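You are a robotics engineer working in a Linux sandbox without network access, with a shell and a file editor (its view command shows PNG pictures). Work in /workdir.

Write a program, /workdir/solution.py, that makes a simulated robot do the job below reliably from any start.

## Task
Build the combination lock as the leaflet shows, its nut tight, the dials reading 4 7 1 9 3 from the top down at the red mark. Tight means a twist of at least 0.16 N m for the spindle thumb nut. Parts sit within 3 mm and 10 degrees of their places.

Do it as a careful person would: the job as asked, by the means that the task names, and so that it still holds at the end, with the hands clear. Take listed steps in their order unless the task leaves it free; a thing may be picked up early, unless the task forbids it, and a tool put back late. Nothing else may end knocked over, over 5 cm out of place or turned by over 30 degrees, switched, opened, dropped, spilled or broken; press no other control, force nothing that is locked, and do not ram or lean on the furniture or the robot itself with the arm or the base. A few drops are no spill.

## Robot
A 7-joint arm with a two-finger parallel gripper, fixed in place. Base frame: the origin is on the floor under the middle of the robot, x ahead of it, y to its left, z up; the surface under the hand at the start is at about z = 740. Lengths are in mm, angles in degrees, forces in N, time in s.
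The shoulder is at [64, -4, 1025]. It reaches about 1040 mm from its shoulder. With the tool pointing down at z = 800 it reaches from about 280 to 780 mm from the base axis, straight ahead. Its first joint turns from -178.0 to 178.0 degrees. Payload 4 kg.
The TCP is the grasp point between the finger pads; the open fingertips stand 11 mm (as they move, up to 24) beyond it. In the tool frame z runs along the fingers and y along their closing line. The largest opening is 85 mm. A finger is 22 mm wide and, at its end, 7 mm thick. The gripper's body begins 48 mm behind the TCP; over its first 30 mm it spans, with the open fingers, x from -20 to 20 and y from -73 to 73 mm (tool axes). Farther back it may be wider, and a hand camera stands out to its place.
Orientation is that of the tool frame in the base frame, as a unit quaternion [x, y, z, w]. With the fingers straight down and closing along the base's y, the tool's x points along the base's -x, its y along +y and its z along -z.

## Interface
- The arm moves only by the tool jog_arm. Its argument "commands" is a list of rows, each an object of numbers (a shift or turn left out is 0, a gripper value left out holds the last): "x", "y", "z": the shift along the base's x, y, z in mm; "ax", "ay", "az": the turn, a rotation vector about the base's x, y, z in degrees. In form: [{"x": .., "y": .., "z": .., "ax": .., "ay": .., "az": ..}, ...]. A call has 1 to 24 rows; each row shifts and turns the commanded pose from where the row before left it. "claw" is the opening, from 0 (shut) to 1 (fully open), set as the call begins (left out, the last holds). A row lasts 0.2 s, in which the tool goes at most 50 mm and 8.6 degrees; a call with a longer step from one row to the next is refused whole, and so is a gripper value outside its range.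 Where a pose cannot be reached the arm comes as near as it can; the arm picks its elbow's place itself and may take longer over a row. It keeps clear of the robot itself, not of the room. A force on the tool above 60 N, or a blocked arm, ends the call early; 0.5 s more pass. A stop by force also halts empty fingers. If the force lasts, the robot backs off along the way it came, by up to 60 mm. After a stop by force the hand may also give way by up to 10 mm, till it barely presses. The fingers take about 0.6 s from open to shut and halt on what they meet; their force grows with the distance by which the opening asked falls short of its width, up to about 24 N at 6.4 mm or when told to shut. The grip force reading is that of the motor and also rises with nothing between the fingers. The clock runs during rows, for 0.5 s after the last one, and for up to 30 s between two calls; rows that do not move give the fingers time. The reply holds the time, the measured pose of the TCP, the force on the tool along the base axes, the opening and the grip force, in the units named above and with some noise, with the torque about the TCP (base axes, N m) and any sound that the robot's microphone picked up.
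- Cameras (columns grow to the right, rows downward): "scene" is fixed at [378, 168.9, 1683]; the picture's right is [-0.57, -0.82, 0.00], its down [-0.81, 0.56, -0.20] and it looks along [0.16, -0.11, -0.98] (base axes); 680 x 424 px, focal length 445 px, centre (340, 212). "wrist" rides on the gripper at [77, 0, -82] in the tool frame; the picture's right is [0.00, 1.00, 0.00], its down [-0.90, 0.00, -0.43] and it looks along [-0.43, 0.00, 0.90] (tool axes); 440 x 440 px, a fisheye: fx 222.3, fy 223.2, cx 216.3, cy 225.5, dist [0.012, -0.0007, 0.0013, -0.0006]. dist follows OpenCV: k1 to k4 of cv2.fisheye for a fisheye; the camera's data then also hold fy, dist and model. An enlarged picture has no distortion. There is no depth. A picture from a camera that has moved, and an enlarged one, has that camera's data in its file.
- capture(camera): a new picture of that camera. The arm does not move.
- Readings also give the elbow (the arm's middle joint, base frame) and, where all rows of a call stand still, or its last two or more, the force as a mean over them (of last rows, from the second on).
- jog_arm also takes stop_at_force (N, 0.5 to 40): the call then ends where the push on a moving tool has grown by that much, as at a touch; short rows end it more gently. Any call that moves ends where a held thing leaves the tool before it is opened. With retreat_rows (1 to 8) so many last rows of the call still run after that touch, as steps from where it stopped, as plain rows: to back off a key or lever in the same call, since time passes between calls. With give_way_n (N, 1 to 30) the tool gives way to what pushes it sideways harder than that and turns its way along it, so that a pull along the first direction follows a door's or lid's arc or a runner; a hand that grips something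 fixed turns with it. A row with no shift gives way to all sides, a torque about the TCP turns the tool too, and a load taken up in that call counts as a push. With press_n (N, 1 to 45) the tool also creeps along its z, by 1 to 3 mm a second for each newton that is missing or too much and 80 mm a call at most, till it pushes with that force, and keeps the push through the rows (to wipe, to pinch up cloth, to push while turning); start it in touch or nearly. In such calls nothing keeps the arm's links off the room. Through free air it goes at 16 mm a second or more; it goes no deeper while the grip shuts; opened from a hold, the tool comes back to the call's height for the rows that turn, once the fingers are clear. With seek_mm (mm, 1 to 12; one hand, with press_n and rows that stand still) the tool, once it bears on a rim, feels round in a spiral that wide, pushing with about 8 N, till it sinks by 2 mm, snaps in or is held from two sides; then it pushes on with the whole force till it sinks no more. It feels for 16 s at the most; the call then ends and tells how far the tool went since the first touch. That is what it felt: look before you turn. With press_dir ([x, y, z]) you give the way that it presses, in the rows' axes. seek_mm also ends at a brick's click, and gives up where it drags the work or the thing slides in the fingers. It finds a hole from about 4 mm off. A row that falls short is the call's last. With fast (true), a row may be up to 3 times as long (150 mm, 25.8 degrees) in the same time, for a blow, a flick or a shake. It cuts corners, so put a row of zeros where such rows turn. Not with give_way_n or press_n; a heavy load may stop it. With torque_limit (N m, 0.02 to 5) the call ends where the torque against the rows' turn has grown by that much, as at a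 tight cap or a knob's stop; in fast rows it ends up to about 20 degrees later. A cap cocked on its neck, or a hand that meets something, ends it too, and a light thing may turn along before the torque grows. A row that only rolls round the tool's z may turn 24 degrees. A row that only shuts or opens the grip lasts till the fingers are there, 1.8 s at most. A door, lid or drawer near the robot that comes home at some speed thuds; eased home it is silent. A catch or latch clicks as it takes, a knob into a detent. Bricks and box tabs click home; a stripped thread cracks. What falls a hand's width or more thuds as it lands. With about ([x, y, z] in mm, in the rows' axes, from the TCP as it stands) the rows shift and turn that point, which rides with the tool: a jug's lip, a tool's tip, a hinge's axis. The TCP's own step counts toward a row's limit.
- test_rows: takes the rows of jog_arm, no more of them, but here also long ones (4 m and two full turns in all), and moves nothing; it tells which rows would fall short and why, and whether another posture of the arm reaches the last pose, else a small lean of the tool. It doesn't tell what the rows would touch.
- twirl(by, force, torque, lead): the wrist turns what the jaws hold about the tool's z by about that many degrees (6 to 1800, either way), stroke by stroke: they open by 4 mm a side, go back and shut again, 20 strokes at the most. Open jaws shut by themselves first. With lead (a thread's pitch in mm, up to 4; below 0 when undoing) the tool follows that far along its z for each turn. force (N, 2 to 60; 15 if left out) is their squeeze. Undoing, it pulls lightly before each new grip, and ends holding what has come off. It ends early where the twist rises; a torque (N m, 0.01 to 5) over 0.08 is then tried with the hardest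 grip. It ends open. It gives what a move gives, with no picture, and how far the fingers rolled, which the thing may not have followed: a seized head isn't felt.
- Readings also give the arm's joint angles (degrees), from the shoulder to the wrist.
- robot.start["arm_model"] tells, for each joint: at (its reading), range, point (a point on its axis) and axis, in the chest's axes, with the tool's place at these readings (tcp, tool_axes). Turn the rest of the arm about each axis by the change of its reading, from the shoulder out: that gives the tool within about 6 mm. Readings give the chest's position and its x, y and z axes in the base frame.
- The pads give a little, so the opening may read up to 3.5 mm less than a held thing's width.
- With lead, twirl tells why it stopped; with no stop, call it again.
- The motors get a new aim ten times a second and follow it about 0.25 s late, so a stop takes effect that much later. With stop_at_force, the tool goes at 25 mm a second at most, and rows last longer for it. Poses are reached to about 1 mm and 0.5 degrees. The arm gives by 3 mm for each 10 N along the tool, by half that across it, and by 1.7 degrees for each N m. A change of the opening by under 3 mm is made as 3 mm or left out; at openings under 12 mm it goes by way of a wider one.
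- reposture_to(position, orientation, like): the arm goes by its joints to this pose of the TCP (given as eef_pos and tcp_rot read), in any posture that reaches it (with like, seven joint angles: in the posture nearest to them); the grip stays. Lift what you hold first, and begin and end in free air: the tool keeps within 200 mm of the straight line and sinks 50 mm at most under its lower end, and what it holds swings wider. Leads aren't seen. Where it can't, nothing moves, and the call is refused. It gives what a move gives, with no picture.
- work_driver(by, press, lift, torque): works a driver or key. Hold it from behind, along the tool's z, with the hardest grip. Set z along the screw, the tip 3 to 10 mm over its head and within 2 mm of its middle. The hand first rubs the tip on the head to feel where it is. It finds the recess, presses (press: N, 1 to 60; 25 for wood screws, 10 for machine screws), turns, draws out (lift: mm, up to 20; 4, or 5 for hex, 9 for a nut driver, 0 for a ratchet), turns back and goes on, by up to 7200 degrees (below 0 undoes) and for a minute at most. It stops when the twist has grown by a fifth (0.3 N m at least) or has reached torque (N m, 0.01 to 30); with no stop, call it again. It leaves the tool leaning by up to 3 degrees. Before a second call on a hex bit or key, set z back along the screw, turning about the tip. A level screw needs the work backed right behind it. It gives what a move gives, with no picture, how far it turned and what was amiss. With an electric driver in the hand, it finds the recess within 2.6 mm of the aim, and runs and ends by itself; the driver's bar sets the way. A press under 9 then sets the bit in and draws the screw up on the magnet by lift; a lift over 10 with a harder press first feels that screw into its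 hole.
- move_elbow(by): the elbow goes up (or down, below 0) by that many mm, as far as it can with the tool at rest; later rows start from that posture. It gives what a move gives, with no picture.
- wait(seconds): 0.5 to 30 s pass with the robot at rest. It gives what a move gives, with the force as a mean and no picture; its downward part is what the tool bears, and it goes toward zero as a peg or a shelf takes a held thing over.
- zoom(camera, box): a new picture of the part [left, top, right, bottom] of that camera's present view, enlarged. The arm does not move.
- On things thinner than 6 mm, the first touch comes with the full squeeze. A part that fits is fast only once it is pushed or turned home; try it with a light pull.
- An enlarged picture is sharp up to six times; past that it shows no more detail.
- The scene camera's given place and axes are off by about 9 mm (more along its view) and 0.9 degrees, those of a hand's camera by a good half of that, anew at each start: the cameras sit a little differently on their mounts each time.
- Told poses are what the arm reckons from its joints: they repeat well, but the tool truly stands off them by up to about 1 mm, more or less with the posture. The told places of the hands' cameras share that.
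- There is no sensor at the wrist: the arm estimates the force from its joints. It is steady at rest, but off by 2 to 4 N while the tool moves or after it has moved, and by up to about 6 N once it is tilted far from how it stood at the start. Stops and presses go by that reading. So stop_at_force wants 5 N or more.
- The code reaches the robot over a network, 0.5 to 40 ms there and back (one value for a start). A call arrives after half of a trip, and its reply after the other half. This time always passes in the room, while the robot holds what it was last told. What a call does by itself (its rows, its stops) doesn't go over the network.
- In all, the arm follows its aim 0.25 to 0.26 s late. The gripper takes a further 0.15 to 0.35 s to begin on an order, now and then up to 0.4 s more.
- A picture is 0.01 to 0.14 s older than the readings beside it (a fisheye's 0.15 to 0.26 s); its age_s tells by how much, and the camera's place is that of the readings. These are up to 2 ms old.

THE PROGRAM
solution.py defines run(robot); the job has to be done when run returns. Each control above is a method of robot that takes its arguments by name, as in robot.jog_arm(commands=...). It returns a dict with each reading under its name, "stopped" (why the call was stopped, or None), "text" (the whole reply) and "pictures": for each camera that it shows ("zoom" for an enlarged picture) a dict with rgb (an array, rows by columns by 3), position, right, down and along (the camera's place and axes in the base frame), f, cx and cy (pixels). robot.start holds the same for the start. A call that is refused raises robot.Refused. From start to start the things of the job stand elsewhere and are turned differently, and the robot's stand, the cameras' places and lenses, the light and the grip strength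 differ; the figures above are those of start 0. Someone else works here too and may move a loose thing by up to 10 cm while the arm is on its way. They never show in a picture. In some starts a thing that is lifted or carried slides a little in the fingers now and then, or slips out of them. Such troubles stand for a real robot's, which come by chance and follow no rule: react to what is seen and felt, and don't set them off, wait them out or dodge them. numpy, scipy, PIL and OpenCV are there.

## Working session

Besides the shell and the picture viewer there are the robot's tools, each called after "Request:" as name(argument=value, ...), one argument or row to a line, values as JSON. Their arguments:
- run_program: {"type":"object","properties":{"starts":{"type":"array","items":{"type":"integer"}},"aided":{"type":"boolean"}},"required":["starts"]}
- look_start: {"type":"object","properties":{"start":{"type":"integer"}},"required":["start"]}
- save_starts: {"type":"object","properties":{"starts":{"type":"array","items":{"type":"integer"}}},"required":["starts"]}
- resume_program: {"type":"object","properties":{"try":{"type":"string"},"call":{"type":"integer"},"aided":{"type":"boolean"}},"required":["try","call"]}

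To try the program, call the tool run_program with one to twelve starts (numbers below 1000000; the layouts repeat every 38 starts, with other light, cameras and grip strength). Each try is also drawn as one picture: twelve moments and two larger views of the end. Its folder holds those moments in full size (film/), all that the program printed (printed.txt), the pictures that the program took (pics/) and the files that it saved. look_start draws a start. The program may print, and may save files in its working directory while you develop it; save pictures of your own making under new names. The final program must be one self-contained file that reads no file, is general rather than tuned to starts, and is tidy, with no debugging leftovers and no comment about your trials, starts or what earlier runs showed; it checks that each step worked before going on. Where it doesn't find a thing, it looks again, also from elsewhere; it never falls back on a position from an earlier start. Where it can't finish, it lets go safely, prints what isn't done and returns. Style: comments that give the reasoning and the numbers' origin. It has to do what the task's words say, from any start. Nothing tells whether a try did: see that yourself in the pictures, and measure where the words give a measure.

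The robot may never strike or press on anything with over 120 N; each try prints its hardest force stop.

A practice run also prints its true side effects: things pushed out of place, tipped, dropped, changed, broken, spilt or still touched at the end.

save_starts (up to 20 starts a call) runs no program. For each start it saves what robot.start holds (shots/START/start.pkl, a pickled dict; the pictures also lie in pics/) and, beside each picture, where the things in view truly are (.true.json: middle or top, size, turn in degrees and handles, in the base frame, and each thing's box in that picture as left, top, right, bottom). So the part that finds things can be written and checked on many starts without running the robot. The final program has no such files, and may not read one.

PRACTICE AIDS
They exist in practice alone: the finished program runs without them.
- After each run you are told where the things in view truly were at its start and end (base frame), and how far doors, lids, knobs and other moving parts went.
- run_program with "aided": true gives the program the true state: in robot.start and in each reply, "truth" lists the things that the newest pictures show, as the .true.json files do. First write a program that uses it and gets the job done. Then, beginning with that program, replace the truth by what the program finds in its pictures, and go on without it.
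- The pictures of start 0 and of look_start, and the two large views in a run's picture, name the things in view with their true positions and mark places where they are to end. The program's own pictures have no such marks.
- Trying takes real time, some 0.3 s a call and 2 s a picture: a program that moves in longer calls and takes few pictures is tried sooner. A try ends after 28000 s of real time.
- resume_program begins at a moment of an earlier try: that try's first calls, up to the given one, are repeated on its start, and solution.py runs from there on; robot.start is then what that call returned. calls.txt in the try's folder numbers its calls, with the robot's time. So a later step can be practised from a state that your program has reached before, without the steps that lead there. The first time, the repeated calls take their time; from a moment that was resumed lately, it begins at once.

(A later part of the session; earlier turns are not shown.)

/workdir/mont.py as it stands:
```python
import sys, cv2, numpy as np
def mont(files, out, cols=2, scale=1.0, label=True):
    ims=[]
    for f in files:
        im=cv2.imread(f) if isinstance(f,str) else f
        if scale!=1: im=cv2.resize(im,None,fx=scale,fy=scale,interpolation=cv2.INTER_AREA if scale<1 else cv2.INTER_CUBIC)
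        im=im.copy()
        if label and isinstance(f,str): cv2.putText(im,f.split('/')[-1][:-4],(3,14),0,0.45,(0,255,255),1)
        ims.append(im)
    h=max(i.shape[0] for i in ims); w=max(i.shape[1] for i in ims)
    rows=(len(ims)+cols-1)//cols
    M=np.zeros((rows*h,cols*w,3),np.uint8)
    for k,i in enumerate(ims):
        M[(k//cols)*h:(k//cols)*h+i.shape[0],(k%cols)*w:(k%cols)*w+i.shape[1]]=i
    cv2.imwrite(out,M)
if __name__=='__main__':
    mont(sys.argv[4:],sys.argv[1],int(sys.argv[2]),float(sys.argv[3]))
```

Request:
run_program(
  starts=[7,9,39,41,42,43,48,56,58,59,60,61],
)

```text
start 7: the program ran to its end; ended at 1313 s after 358 calls; force stops 0; side effects: none; picture: runs/024_start7/film.png
truly, at the start (base frame, mm): dial core middle [640.0, 350.0, 756.0], turned -70.0 degrees; number dial middle [486.0, 108.0, 745.0], turned 57.0 degrees; dial core middle [647.0, 408.0, 756.0], turned -111.0 degrees; number dial middle [563.0, 26.0, 756.0], turned 51.0 degrees; dial core middle [693.0, 328.0, 756.0], turned -163.0 degrees; number dial middle [709.0, 107.0, 756.0], turned 104.0 degrees; dial core middle [839.0, 323.0, 756.0], turned -63.0 degrees; number dial middle [710.0, 20.0, 756.0], turned -50.0 degrees; dial core middle [843.0, 275.0, 756.0], turned -169.0 degrees; number dial middle [768.0, 94.0, 756.0], turned -5.0 degrees; end collar middle [526.0, 305.0, 747.0], turned 4.0 degrees; spindle thumb nut middle [605.0, 170.0, 757.0], turned -90.0 degrees; lock spindle middle [710.0, 212.0, 811.0], turned -90.0 degrees
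truly, at the end (base frame, mm): dial core middle [640.0, 350.0, 756.0], turned -70.0 degrees; number dial middle [486.0, 108.0, 745.0], turned 57.0 degrees; dial core middle [647.0, 408.0, 756.0], turned -111.0 degrees; number dial middle [563.0, 26.0, 756.0], turned 51.0 degrees; dial core middle [693.0, 328.0, 756.0], turned -163.0 degrees; number dial middle [709.0, 107.0, 756.0], turned 104.0 degrees; dial core middle [839.0, 323.0, 756.0], turned -63.0 degrees; number dial middle [710.0, 20.0, 756.0], turned -50.0 degrees; dial core middle [843.0, 275.0, 756.0], turned -169.0 degrees; number dial middle [768.0, 94.0, 756.0], turned -5.0 degrees; end collar middle [526.0, 305.0, 747.0], turned 4.0 degrees; spindle thumb nut middle [710.0, 220.0, 868.0], turned 61.0 degrees; lock spindle middle [710.0, 212.0, 811.0], turned -90.0 degrees; combination lock board middle [710.0, 220.0, 745.0], turned -90.0 degrees
Not at the red mark: dial 1 (at 3), dial 2 (at 9), dial 3 (at 1), dial 4 (at 7), dial 5 (at 4)

start 9: the program ran to its end; ended at 176 s after 94 calls; force stops 0; side effects: none; picture: runs/024_start9/film.png
truly, at the start (base frame, mm): dial core middle [540.0, 350.0, 756.0], turned -70.0 degrees; number dial middle [364.0, 113.0, 745.0], turned -39.0 degrees; dial core middle [542.0, 395.0, 756.0], turned 120.0 degrees; number dial middle [465.0, -14.0, 756.0], turned -165.0 degrees; dial core middle [719.0, 288.0, 756.0], turned -31.0 degrees; number dial middle [604.0, 100.0, 756.0], turned -141.0 degrees; dial core middle [647.0, 368.0, 756.0], turned 93.0 degrees; number dial middle [610.0, 20.0, 756.0], turned -50.0 degrees; dial core middle [751.0, 127.0, 756.0], turned 13.0 degrees; number dial middle [680.0, 55.0,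 756.0], turned -160.0 degrees; end collar middle [419.0, 314.0, 747.0], turned -134.0 degrees; spindle thumb nut middle [376.0, 202.0, 746.0], turned 131.0 degrees; lock spindle middle [610.0, 212.0, 811.0], turned -90.0 degrees; combination lock board middle [610.0, 220.0, 745.0], turned -90.0 degrees
truly, at the end (base frame, mm): dial core middle [540.0, 350.0, 756.0], turned -70.0 degrees; number dial middle [364.0, 113.0, 745.0], turned -39.0 degrees; dial core middle [542.0, 395.0, 756.0], turned 120.0 degrees; number dial middle [465.0, -14.0, 756.0], turned -165.0 degrees; dial core middle [719.0, 288.0, 756.0], turned -31.0 degrees; number dial middle [604.0, 100.0, 756.0], turned -141.0 degrees; dial core middle [647.0, 368.0, 756.0], turned 93.0 degrees; number dial middle [610.0, 20.0, 756.0], turned -50.0 degrees; dial core middle [751.0, 127.0, 756.0], turned 13.0 degrees; number dial middle [680.0, 55.0, 756.0], turned -160.0 degrees; end collar middle [419.0, 314.0, 747.0], turned -134.0 degrees; spindle thumb nut middle [509.0, 150.0, 757.0], turned 163.0 degrees; lock spindle middle [610.0, 212.0, 811.0], turned -90.0 degrees; combination lock board middle [610.0, 220.0, 745.0], turned -90.0 degrees
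Stopped, the part slipped out of the fingers. Not done: thumb nut

start 39: the program ran to its end; ended at 869 s after 345 calls; force stops 0; side effects: none; picture: runs/024_start39/film.png
truly, at the start (base frame, mm): dial core middle [590.0, 300.0, 756.0], turned -70.0 degrees; number dial middle [542.0, 44.0, 756.0], turned 105.0 degrees; dial core middle [590.0, 370.0, 756.0], turned -125.0 degrees; number dial middle [537.0, -15.0, 756.0], turned 119.0 degrees; dial core middle [739.0, 199.0, 756.0], turned 5.0 degrees; number dial middle [680.0, 60.0, 756.0], turned -72.0 degrees; dial core middle [774.0, 263.0, 756.0], turned -117.0 degrees; number dial middle [676.0, -27.0, 756.0], turned 22.0 degrees; dial core middle [797.0, 366.0, 756.0], turned -24.0 degrees; number dial middle [777.0, -6.0, 756.0], turned 64.0 degrees; end collar middle [488.0, 235.0, 749.0], turned 115.0 degrees; spindle thumb nut middle [428.0, 120.0, 746.0], turned 30.0 degrees; lock spindle middle [660.0, 162.0, 811.0], turned -90.0 degrees; combination lock board middle [660.0, 170.0, 745.0], turned -90.0 degrees
truly, at the end (base frame, mm): number dial middle [660.0, 170.0, 812.0], turned 107.0 degrees; number dial middle [659.0, 170.0, 841.0], turned -72.0 degrees; number dial middle [660.0, 170.0, 802.0], turned -36.0 degrees; number dial middle [660.0, 170.0, 822.0], turned 36.0 degrees; number dial middle [660.0, 170.0, 832.0], turned -180.0 degrees; end collar middle [669.0, 170.0, 853.0], turned -90.0 degrees; spindle thumb nut middle [660.0, 170.0, 868.0], turned -150.0 degrees; lock spindle middle [660.0, 162.0, 811.0], turned -90.0 degrees; combination lock board middle [660.0, 170.0, 745.0], turned -90.0 degrees
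The lock is built and its nut is tight.

start 41: the program ran to its end; ended at 956 s after 384 calls; force stops 0; side effects: none; picture: runs/024_start41/film.png
truly, at the start (base frame, mm): dial core middle [540.0, 350.0, 756.0], turned -70.0 degrees; number dial middle [516.0, 68.0, 756.0], turned 26.0 degrees; dial core middle [540.0, 420.0, 756.0], turned -125.0 degrees; number dial middle [514.0, -20.0, 756.0], turned -66.0 degrees; dial core middle [685.0, 404.0, 756.0], turned 63.0 degrees; number dial middle [610.0, 90.0, 756.0], turned 125.0 degrees; dial core middle [727.0, 386.0, 756.0], turned 106.0 degrees; number dial middle [610.0, 20.0, 756.0], turned -50.0 degrees; dial core middle [673.0, 326.0, 756.0], turned 60.0 degrees; number dial middle [705.0, 50.0, 756.0], turned -133.0 degrees; end collar middle [420.0, 144.0, 747.0], turned 148.0 degrees; spindle thumb nut middle [505.0, 170.0, 757.0], turned -90.0 degrees; lock spindle middle [610.0, 212.0, 811.0], turned -90.0 degrees; combination lock board middle [610.0, 220.0, 745.0], turned -90.0 degrees; combination lock leaflet middle [882.0, 213.0, 873.0], turned -89.0 degrees
truly, at the end (base frame, mm): number dial middle [610.0, 220.0, 812.0], turned 106.0 degrees; number dial middle [611.0, 220.0, 842.0], turned -72.0 degrees; number dial middle [610.0, 220.0, 802.0], turned -36.0 degrees; number dial middle [611.0, 221.0, 832.0], turned -180.0 degrees; number dial middle [610.0, 220.0, 822.0], turned 36.0 degrees; end collar middle [618.0, 221.0, 854.0], turned -90.0 degrees; spindle thumb nut middle [610.0, 220.0, 867.0], turned 128.0 degrees; lock spindle middle [610.0, 212.0, 811.0], turned -90.0 degrees; combination lock board middle [610.0, 220.0, 745.0], turned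 -90.0 degrees
core 1: the part slipped out of the fingers
dial 5 (at 4): the part slipped out of the fingers
The lock is built and its nut is tight.

start 42: the program ran to its end; ended at 1133 s after 526 calls; force stops 0; side effects: none; picture: runs/024_start42/film.png
truly, at the start (base frame, mm): dial core middle [590.0, 350.0, 756.0], turned -70.0 degrees; number dial middle [590.0, 90.0, 756.0], turned -90.0 degrees; dial core middle [590.0, 420.0, 756.0], turned -125.0 degrees; number dial middle [520.0, 43.0, 756.0], turned -84.0 degrees; dial core middle [755.0, 184.0, 756.0], turned -57.0 degrees; number dial middle [660.0, 90.0, 756.0], turned 125.0 degrees; dial core middle [631.0, 336.0, 756.0], turned -73.0 degrees; number dial middle [626.0, 26.0, 756.0], turned 130.0 degrees; dial core middle [639.0, 409.0, 756.0], turned -74.0 degrees; number dial middle [763.0, 34.0, 756.0], turned 78.0 degrees; end collar middle [467.0, 223.0, 747.0], turned 9.0 degrees; spindle thumb nut middle [475.0, 152.0, 746.0], turned 67.0 degrees; lock spindle middle [660.0, 212.0, 811.0], turned -90.0 degrees; combination lock board middle [660.0, 220.0, 745.0], turned -90.0 degrees
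truly, at the end (base frame, mm): dial core middle [660.0, 221.0, 842.0], turned -90.0 degrees; number dial middle [660.0, 220.0, 812.0], turned 107.0 degrees; number dial middle [659.0, 221.0, 842.0], turned -72.0 degrees; number dial middle [659.0, 220.0, 802.0], turned -37.0 degrees; number dial middle [661.0, 220.0, 822.0], turned 35.0 degrees; number dial middle [660.0, 221.0, 832.0], turned -179.0 degrees; end collar middle [502.0, 150.0, 754.0], turned 21.0 degrees; spindle thumb nut middle [475.0, 152.0, 746.0], turned 67.0 degrees; lock spindle middle [660.0, 212.0, 811.0], turned -90.0 degrees; combination lock board middle [660.0, 220.0, 745.0], turned -90.0 degrees
end collar: the part slipped out of the fingers
Stopped, no collar was found. Not done: end collar, thumb nut

start 43: the program ran to its end; ended at 891 s after 351 calls; force stops 0; side effects: none; picture: runs/024_start43/film.png
truly, at the start (base frame, mm): dial core middle [540.0, 300.0, 756.0], turned -70.0 degrees; number dial middle [529.0, 116.0, 756.0], turned 99.0 degrees; dial core middle [540.0, 370.0, 756.0], turned -125.0 degrees; number dial middle [523.0, -14.0, 756.0], turned -72.0 degrees; dial core middle [702.0, 94.0, 756.0], turned 104.0 degrees; number dial middle [654.0, 64.0, 756.0], turned -81.0 degrees; dial core middle [713.0, 204.0, 756.0], turned 25.0 degrees; number dial middle [600.0, -43.0, 756.0], turned 127.0 degrees; dial core middle [665.0, 384.0, 756.0], turned 68.0 degrees; number dial middle [750.0, 28.0, 756.0], turned 78.0 degrees; end collar middle [515.0, 187.0, 758.0], turned -4.0 degrees; spindle thumb nut middle [461.0, 240.0, 757.0], turned -62.0 degrees
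truly, at the end (base frame, mm): number dial middle [610.0, 170.0, 802.0], turned -36.0 degrees; number dial middle [610.0, 169.0, 832.0], turned 180.0 degrees; number dial middle [610.0, 170.0, 812.0], turned 108.0 degrees; number dial middle [611.0, 170.0, 841.0], turned -72.0 degrees; number dial middle [611.0, 170.0, 822.0], turned 35.0 degrees; end collar middle [619.0, 170.0, 853.0], turned -91.0 degrees; spindle thumb nut middle [610.0, 170.0, 868.0], turned 86.0 degrees; lock spindle middle [610.0, 162.0, 811.0], turned -90.0 degrees; combination lock board middle [610.0, 170.0, 745.0], turned -90.0 degrees
The lock is built and its nut is tight.

start 48: the program ran to its end; ended at 824 s after 335 calls; force stops 0; side effects: none; picture: runs/024_start48/film.png
truly, at the start (base frame, mm): dial core middle [540.0, 400.0, 756.0], turned -70.0 degrees; number dial middle [534.0, 159.0, 756.0], turned 12.0 degrees; dial core middle [540.0, 470.0, 756.0], turned -125.0 degrees; number dial middle [517.0, 56.0, 756.0], turned 33.0 degrees; dial core middle [749.0, 276.0, 756.0], turned 70.0 degrees; number dial middle [649.0, 149.0, 756.0], turned -170.0 degrees; dial core middle [706.0, 350.0, 756.0], turned 27.0 degrees; number dial middle [622.0, 86.0, 756.0], turned -157.0 degrees; dial core middle [739.0, 418.0, 756.0], turned -65.0 degrees; number dial middle [718.0, 152.0, 756.0], turned 62.0 degrees; end collar middle [513.0, 284.0, 758.0], turned 119.0 degrees; spindle thumb nut middle [387.0, 220.0, 746.0], turned 161.0 degrees; lock spindle middle [610.0, 262.0, 811.0], turned -90.0 degrees; combination lock board middle [610.0, 270.0, 745.0], turned -90.0 degrees; combination lock leaflet middle [889.0, 273.0, 873.0], turned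 -91.0 degrees
truly, at the end (base frame, mm): number dial middle [611.0, 270.0, 812.0], turned 108.0 degrees; number dial middle [610.0, 270.0, 841.0], turned -73.0 degrees; number dial middle [610.0, 270.0, 802.0], turned -37.0 degrees; number dial middle [610.0, 271.0, 832.0], turned 180.0 degrees; number dial middle [610.0, 270.0, 822.0], turned 36.0 degrees; end collar middle [618.0, 270.0, 853.0], turned -90.0 degrees; spindle thumb nut middle [610.0, 270.0, 868.0], turned -57.0 degrees; lock spindle middle [610.0, 262.0, 811.0], turned -90.0 degrees; combination lock board middle [610.0, 270.0, 745.0], turned -90.0 degrees
The lock is built and its nut is tight.

start 56: the program ran to its end; ended at 969 s after 400 calls; force stops 0; side effects: none; picture: runs/024_start56/film.png
truly, at the start (base frame, mm): dial core middle [540.0, 350.0, 756.0], turned -70.0 degrees; number dial middle [476.0, 108.0, 756.0], turned -25.0 degrees; dial core middle [540.0, 420.0, 756.0], turned -125.0 degrees; number dial middle [536.0, -25.0, 756.0], turned 179.0 degrees; dial core middle [755.0, 339.0, 756.0], turned 39.0 degrees; number dial middle [622.0, 84.0, 756.0], turned 26.0 degrees; dial core middle [683.0, 264.0, 756.0], turned 164.0 degrees; number dial middle [596.0, 20.0, 756.0], turned -110.0 degrees; dial core middle [757.0, 254.0, 756.0], turned 151.0 degrees; number dial middle [702.0, 88.0, 756.0], turned 33.0 degrees; end collar middle [443.0, 331.0, 750.0], turned 55.0 degrees; spindle thumb nut middle [453.0, 189.0, 753.0], turned 156.0 degrees; lock spindle middle [610.0, 212.0, 811.0], turned -90.0 degrees; combination lock board middle [610.0, 220.0, 745.0], turned -90.0 degrees
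truly, at the end (base frame, mm): number dial middle [611.0, 220.0, 822.0], turned 35.0 degrees; number dial middle [610.0, 220.0, 841.0], turned -73.0 degrees; number dial middle [610.0, 220.0, 802.0], turned -36.0 degrees; number dial middle [610.0, 221.0, 832.0], turned 179.0 degrees; number dial middle [610.0, 219.0, 812.0], turned 107.0 degrees; end collar middle [618.0, 220.0, 853.0], turned -90.0 degrees; spindle thumb nut middle [610.0, 220.0, 868.0], turned -156.0 degrees; lock spindle middle [610.0, 212.0, 811.0], turned -90.0 degrees; combination lock board middle [610.0, 220.0, 745.0], turned -90.0 degrees
core 5: the part slipped out of the fingers
The lock is built and its nut is tight.

start 58: the program ran to its end; ended at 966 s after 393 calls; force stops 0; side effects: none; picture: runs/024_start58/film.png
truly, at the start (base frame, mm): dial core middle [590.0, 300.0, 756.0], turned -70.0 degrees; number dial middle [495.0, 77.0, 750.0], turned 100.0 degrees; dial core middle [590.0, 370.0, 756.0], turned -125.0 degrees; number dial middle [518.0, -10.0, 756.0], turned 16.0 degrees; dial core middle [781.0, 270.0, 756.0], turned -9.0 degrees; number dial middle [660.0, 40.0, 756.0], turned 125.0 degrees; dial core middle [732.0, 353.0, 756.0], turned -72.0 degrees; number dial middle [660.0, -30.0, 756.0], turned -50.0 degrees; dial core middle [742.0, 125.0, 756.0], turned 114.0 degrees; number dial middle [723.0, 10.0, 756.0], turned -16.0 degrees; end collar middle [470.0, 233.0, 747.0], turned 121.0 degrees; spindle thumb nut middle [424.0, 126.0, 746.0], turned -25.0 degrees; lock spindle middle [660.0, 162.0, 811.0], turned -90.0 degrees; combination lock board middle [660.0, 170.0, 745.0], turned -90.0 degrees; combination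 lock leaflet middle [937.0, 170.0, 873.0], turned -90.0 degrees
truly, at the end (base frame, mm): number dial middle [660.0, 170.0, 841.0], turned -72.0 degrees; number dial middle [659.0, 170.0, 822.0], turned 36.0 degrees; number dial middle [661.0, 170.0, 832.0], turned 180.0 degrees; number dial middle [661.0, 170.0, 812.0], turned 108.0 degrees; number dial middle [661.0, 169.0, 802.0], turned -36.0 degrees; end collar middle [669.0, 170.0, 853.0], turned -91.0 degrees; spindle thumb nut middle [660.0, 170.0, 868.0], turned 154.0 degrees; lock spindle middle [660.0, 162.0, 811.0], turned -90.0 degrees; combination lock board middle [660.0, 170.0, 745.0], turned -90.0 degrees
dial 1 (at 3): the fingers didn't close on the dial
dial 4 (at 7): the dial isn't where it was
The lock is built and its nut is tight.

start 59: the program ran to its end; ended at 936 s after 387 calls; force stops 0; side effects: none; picture: runs/024_start59/film.png
truly, at the start (base frame, mm): dial core middle [540.0, 400.0, 756.0], turned -70.0 degrees; number dial middle [451.0, 111.0, 752.0], turned 121.0 degrees; dial core middle [540.0, 470.0, 756.0], turned -125.0 degrees; number dial middle [539.0, 20.0, 756.0], turned -84.0 degrees; dial core middle [747.0, 361.0, 756.0], turned -89.0 degrees; number dial middle [576.0, 157.0, 756.0], turned 4.0 degrees; dial core middle [741.0, 299.0, 756.0], turned 159.0 degrees; number dial middle [610.0, 70.0, 756.0], turned -50.0 degrees; dial core middle [746.0, 96.0, 756.0], turned -64.0 degrees; number dial middle [679.0, 153.0, 756.0], turned -143.0 degrees; end collar middle [441.0, 369.0, 750.0], turned 134.0 degrees; spindle thumb nut middle [481.0, 218.0, 757.0], turned -42.0 degrees; lock spindle middle [610.0, 262.0,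 811.0], turned -90.0 degrees; combination lock board middle [610.0, 270.0, 745.0], turned -90.0 degrees
truly, at the end (base frame, mm): number dial middle [610.0, 269.0, 841.0], turned -72.0 degrees; number dial middle [609.0, 269.0, 822.0], turned 35.0 degrees; number dial middle [610.0, 270.0, 802.0], turned -36.0 degrees; number dial middle [610.0, 270.0, 832.0], turned 180.0 degrees; number dial middle [611.0, 270.0, 812.0], turned 108.0 degrees; end collar middle [619.0, 270.0, 853.0], turned -90.0 degrees; spindle thumb nut middle [610.0, 270.0, 868.0], turned 126.0 degrees; lock spindle middle [610.0, 262.0, 811.0], turned -90.0 degrees; combination lock board middle [610.0, 270.0, 745.0], turned -90.0 degrees
The lock is built and its nut is tight.

start 60: the program ran to its end; ended at 957 s after 391 calls; force stops 0; side effects: none; picture: runs/024_start60/film.png
truly, at the start (base frame, mm): dial core middle [548.0, 475.0, 756.0], turned -76.0 degrees; number dial middle [540.0, 190.0, 756.0], turned -90.0 degrees; dial core middle [543.0, 404.0, 756.0], turned 69.0 degrees; number dial middle [517.0, 70.0, 756.0], turned -145.0 degrees; dial core middle [596.0, 419.0, 756.0], turned 1.0 degrees; number dial middle [601.0, 182.0, 756.0], turned -140.0 degrees; dial core middle [692.0, 293.0, 756.0], turned -164.0 degrees; number dial middle [610.0, 120.0, 756.0], turned -50.0 degrees; dial core middle [705.0, 519.0, 756.0], turned -19.0 degrees; number dial middle [713.0, 136.0, 756.0], turned -34.0 degrees; end collar middle [438.0, 361.0, 750.0], turned 81.0 degrees; spindle thumb nut middle [398.0, 263.0, 746.0], turned 123.0 degrees; lock spindle middle [610.0, 312.0, 811.0], turned -90.0 degrees; combination lock board middle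 [610.0, 320.0, 745.0], turned -90.0 degrees
truly, at the end (base frame, mm): number dial middle [610.0, 319.0, 812.0], turned 108.0 degrees; number dial middle [610.0, 320.0, 841.0], turned -72.0 degrees; number dial middle [610.0, 320.0, 802.0], turned -36.0 degrees; number dial middle [610.0, 320.0, 822.0], turned 36.0 degrees; number dial middle [610.0, 320.0, 832.0], turned 180.0 degrees; end collar middle [618.0, 320.0, 853.0], turned -90.0 degrees; spindle thumb nut middle [610.0, 320.0, 868.0], turned -55.0 degrees; lock spindle middle [610.0, 312.0, 811.0], turned -90.0 degrees; combination lock board middle [610.0, 320.0, 745.0], turned -90.0 degrees
dial 4 (at 7): the part slipped out of the fingers
The lock is built and its nut is tight.

start 61: the program ran to its end; ended at 890 s after 358 calls; force stops 0; side effects: none; picture: runs/024_start61/film.png
truly, at the start (base frame, mm): dial core middle [540.0, 250.0, 756.0], turned -70.0 degrees; number dial middle [481.0, 14.0, 756.0], turned -165.0 degrees; dial core middle [540.0, 320.0, 756.0], turned -125.0 degrees; number dial middle [513.0, -116.0, 756.0], turned -68.0 degrees; dial core middle [629.0, 307.0, 756.0], turned -112.0 degrees; number dial middle [600.0, 15.0, 756.0], turned -102.0 degrees; dial core middle [683.0, 307.0, 756.0], turned 105.0 degrees; number dial middle [601.0, -72.0, 756.0], turned 32.0 degrees; dial core middle [731.0, 120.0, 756.0], turned 24.0 degrees; number dial middle [672.0, 1.0, 756.0], turned 125.0 degrees; end collar middle [483.0, 166.0, 758.0], turned 165.0 degrees; spindle thumb nut middle [453.0, 99.0, 753.0], turned 127.0 degrees; lock spindle middle [610.0, 112.0, 811.0], turned -90.0 degrees; combination lock board middle [610.0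, 120.0, 745.0], turned -90.0 degrees
truly, at the end (base frame, mm): number dial middle [610.0, 120.0, 822.0], turned 36.0 degrees; number dial middle [610.0, 119.0, 841.0], turned -72.0 degrees; number dial middle [610.0, 120.0, 802.0], turned -37.0 degrees; number dial middle [610.0, 120.0, 832.0], turned 180.0 degrees; number dial middle [610.0, 119.0, 812.0], turned 108.0 degrees; end collar middle [619.0, 120.0, 853.0], turned -90.0 degrees; spindle thumb nut middle [610.0, 120.0, 868.0], turned 32.0 degrees; lock spindle middle [610.0, 112.0, 811.0], turned -90.0 degrees; combination lock board middle [610.0, 120.0, 745.0], turned -90.0 degrees
The lock is built and its nut is tight.
```

```bash
cd /workdir; sed -n '/choose end collar/,$p' runs/024_start42/log.txt | cut -c1-200 | head -70; cat dm.py; cat off.py
```

```text
choose end collar [468.3 214.4 746.2] tilt 0.0 yaw -81.3 hold [ 0.   0.  18.5] pitch -0.0 roll -0.0 side 180 goes 2
    see#[63] collar [468.1 214.2 746.8] tilt 0.2 yaw -81.0 fit 0.81 True [ 0.2 -0.2  0.6  0.  -0.2  0.3]
  pick True w 33.9 t 545.5 q [20.7, 40.3, -10.3, 102.2, 10.7, 38.6, 61.8] [0.2s]
  put_on RAISED Slipped('the part slipped out of the fingers') | stopped: stopped in row 8: the held thing left the tool; the commanded pose is now the measured one w 0.0 at [509.3 215.  926.1] t 547.
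  back_off 550.5 [0.0s]
      see#[67] core [495.8 149.2 774.6] tilt 1.4 yaw 0.0 fit 0.53 False 
      see#[67] nut [477.4 151.8 749.1] tilt 1.5 yaw 0.0 fit 0.88 True 
      see#[68] nut [476.2 153.4 748.8] tilt 1.0 yaw -0.0 fit 0.82 True 
      see#[69] nut [475.2 151.4 747.4] tilt 0.3 yaw -0.0 fit 0.94 True 
    identify [502. 153. 755.] -> 1 [0.7s]
    identify [690. 199. 755.] -> 1 [1.8s]
    identify [690. 260. 755.] -> 1 [1.7s]
      see#[95] nut [798.3 179.8 742.5] tilt 9.2 yaw 0.1 fit 0.45 True 
      see#[96] nut [798.3 179.8 741.3] tilt 9.5 yaw 0.1 fit 0.46 True 
    identify [798. 179. 755.] -> 1 [2.3s]
    identify [624. 265. 755.] -> 1 [1.9s]
      see#[100] core [661.2 154.8 769.1] tilt 5.4 yaw -0.1 fit 0.46 False 
    identify [647. 174. 755.] -> 1 [2.4s]
    identify [ 782. -494.  755.] -> 1 [0.0s]
      see#[104] nut [799.4 208.6 743.2] tilt 7.2 yaw -0.1 fit 0.48 True 
    identify [799. 208. 755.] -> 1 [2.4s]
    identify [460. 496. 755.] -> 1 [2.6s]
    identify [619. 192. 755.] -> 1 [2.4s]
    identify [ 561. -496.  755.] -> 1 [0.0s]
      see#[113] nut [791.8 268.7 749.9] tilt 7.0 yaw -0.1 fit 0.49 True 
    identify [797. 270. 755.] -> 1 [2.8s]
    identify [ 560. -117.  755.] -> 1 [2.5s]
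    identify [692. 177. 755.] -> 1 [1.7s]
    identify [372.  79. 755.] -> 1 [2.7s]
    identify [ 520. -110.  755.] -> 1 [2.6s]
    identify [615. 563. 755.] -> 1 [2.9s]
    identify [548. 647. 755.] -> 1 [2.5s]
    identify [548. 593. 755.] -> 1 [2.5s]
    identify [373. 265. 755.] -> 1 [2.3s]
    identify [376. 442. 755.] -> 1 [2.3s]
    identify [375. 421. 755.] -> 1 [2.1s]
    identify [375. 404. 755.] -> 1 [2.4s]
    identify [407. 586. 755.] -> 1 [2.3s]
    identify [552. 545. 755.] -> 1 [2.4s]
  survey 1 parts [61.6s]
  back_off 1126.7 [0.0s]
  back_off 1126.7 [0.0s]
import sys,pickle,cv2,numpy as np
from mont import mont
# dm.py run idx,idx|tag cols size
D=pickle.load(open(sys.argv[1]+'/data.pkl','rb')); sel=sys.argv[2].split(',')
idx=[int(s) for s in sel] if sel[0].lstrip('-').isdigit() else [i for i,d in enumerate(D) if d['tag'] in sel]
cols=int(sys.argv[3]); S=int(sys.argv[4]); ims=[]
for i in idx:
    im=cv2.imdecode(D[i]['jpg'],1)[...,::-1]; im=cv2.resize(im,(S,S),interpolation=cv2.INTER_AREA if S<im.shape[0] else cv2.INTER_CUBIC)
    if len(sys.argv)>5: im=(255*(im/255.)**float(sys.argv[5])).astype(np.uint8)
    im=np.ascontiguousarray(im); cv2.putText(im,f'{i} {D[i]["tag"]}',(3,14),0,0.45,(0,255,255),1); ims.append(im)
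while len(ims)%cols: ims.append(np.zeros_like(ims[0]))
cv2.imwrite('/tmp/a.png',np.vstack([np.hstack(ims[k:k+cols]) for k in range(0,len(ims),cols)]))
import pickle,json,time,glob,os
exec(open('src/a_head.py').read()+open('src/b_vision.py').read()+open('src/c_arm.py').read())
from mont import mont
np.set_printoptions(suppress=True,precision=2,linewidth=170)
class FR:
    def __init__(s,n): s.start=pickle.load(open(f'shots/{n}/start.pkl','rb'))
def truth(n):
    th={}
    for c in ('scene','wrist'):
        for t in json.load(open(f'shots/{n}/pics/000_{c}.true.json'))['things']: th[(t['name'],tuple(t['centre']))]=t
    return list(th.values())
exec(open('src/d_job.py').read())
exec(open('devh.py').read())
def mkview(d): return View(d['rgb'],d['tool']@d['mount'],d['f'],d['c'])
def load(r):
    return pickle.load(open(r+'/data.pkl','rb'))
def vw(d): return View(cv2.imdecode(d['jpg'],1),d['tool']@d['mount'],d['f'],d['c'])
KIND={k.name:k for k in KINDS}
RUNS=lambda pat='01[5-9]*|0[2-9]*': sorted(r for p in pat.split('|') for r in glob.glob('runs/'+p) if os.path.exists(r+'/log.txt'))
```

View /workdir/runs/024_start42/film.png

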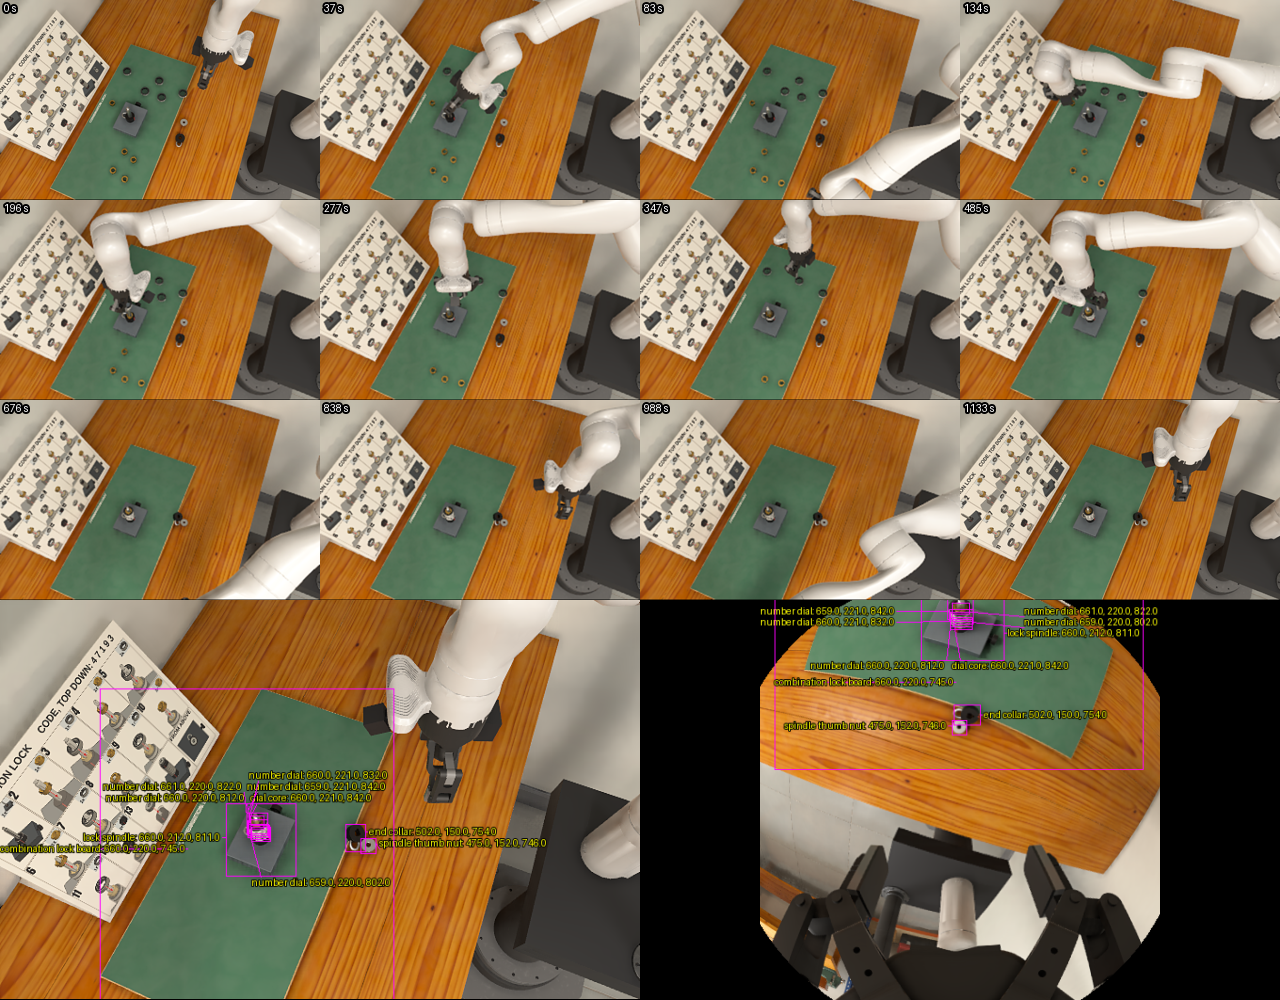

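```bash
cd /workdir && python dm.py runs/024_start42 63,64,65,66,67,68,69,70 4 360; cat devh.py | head -40
```

```text
NAMES={'dial core':CORE,'number dial':DIAL,'end collar':COLLAR,'spindle thumb nut':NUT}
def true_frame(t):
    k=NAMES[t['name']]
    F=pose(t['centre'],(0,0,t['yaw']-(251.5 if k is DIAL else 90)))
    return F@shift(x=8.5) if k is COLLAR else F
DATA=[]
def rel(A,B): 
    R=inv(A)@B; return np.r_[R[:3,3],swing(UP,R[:3,2])[:2],heading(R[:3,0])]
def run(robot):
    try: go(robot)
    finally: pickle.dump(DATA,open('data.pkl','wb'))
def resumed(robot):
    s0=pickle.load(open('/workdir/shots/0/start.pkl','rb'))
    robot.start['pictures']['wrist']=s0['pictures']['wrist']
    job=Job(robot); job.arm.mount=pickle.load(open('/workdir/runs/007_start0/data.pkl','rb'))[0]['mount']
    job.room=Room(pose((609.74,119.34,871.35),(0,0,-179.89))); job.room.leaflet=175
    return job
def helpers(arm):
    def look(tag,P,half,**k):
        v=arm.look(P,half); DATA.append(dict(tag=tag,rgb=v.rgb,tool=arm.tool,mount=arm.mount,f=v.focal,c=v.centre,**k)); return v
    def st(t): r=arm.reading; log('  ',t,r['clock'],'F',r['contact_force'],'T',r['torque'],'w',r['grip_width'],r['stopped'],'miss',arm.tool[:3,3]-arm.aim[:3,3])
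    return look,st
```

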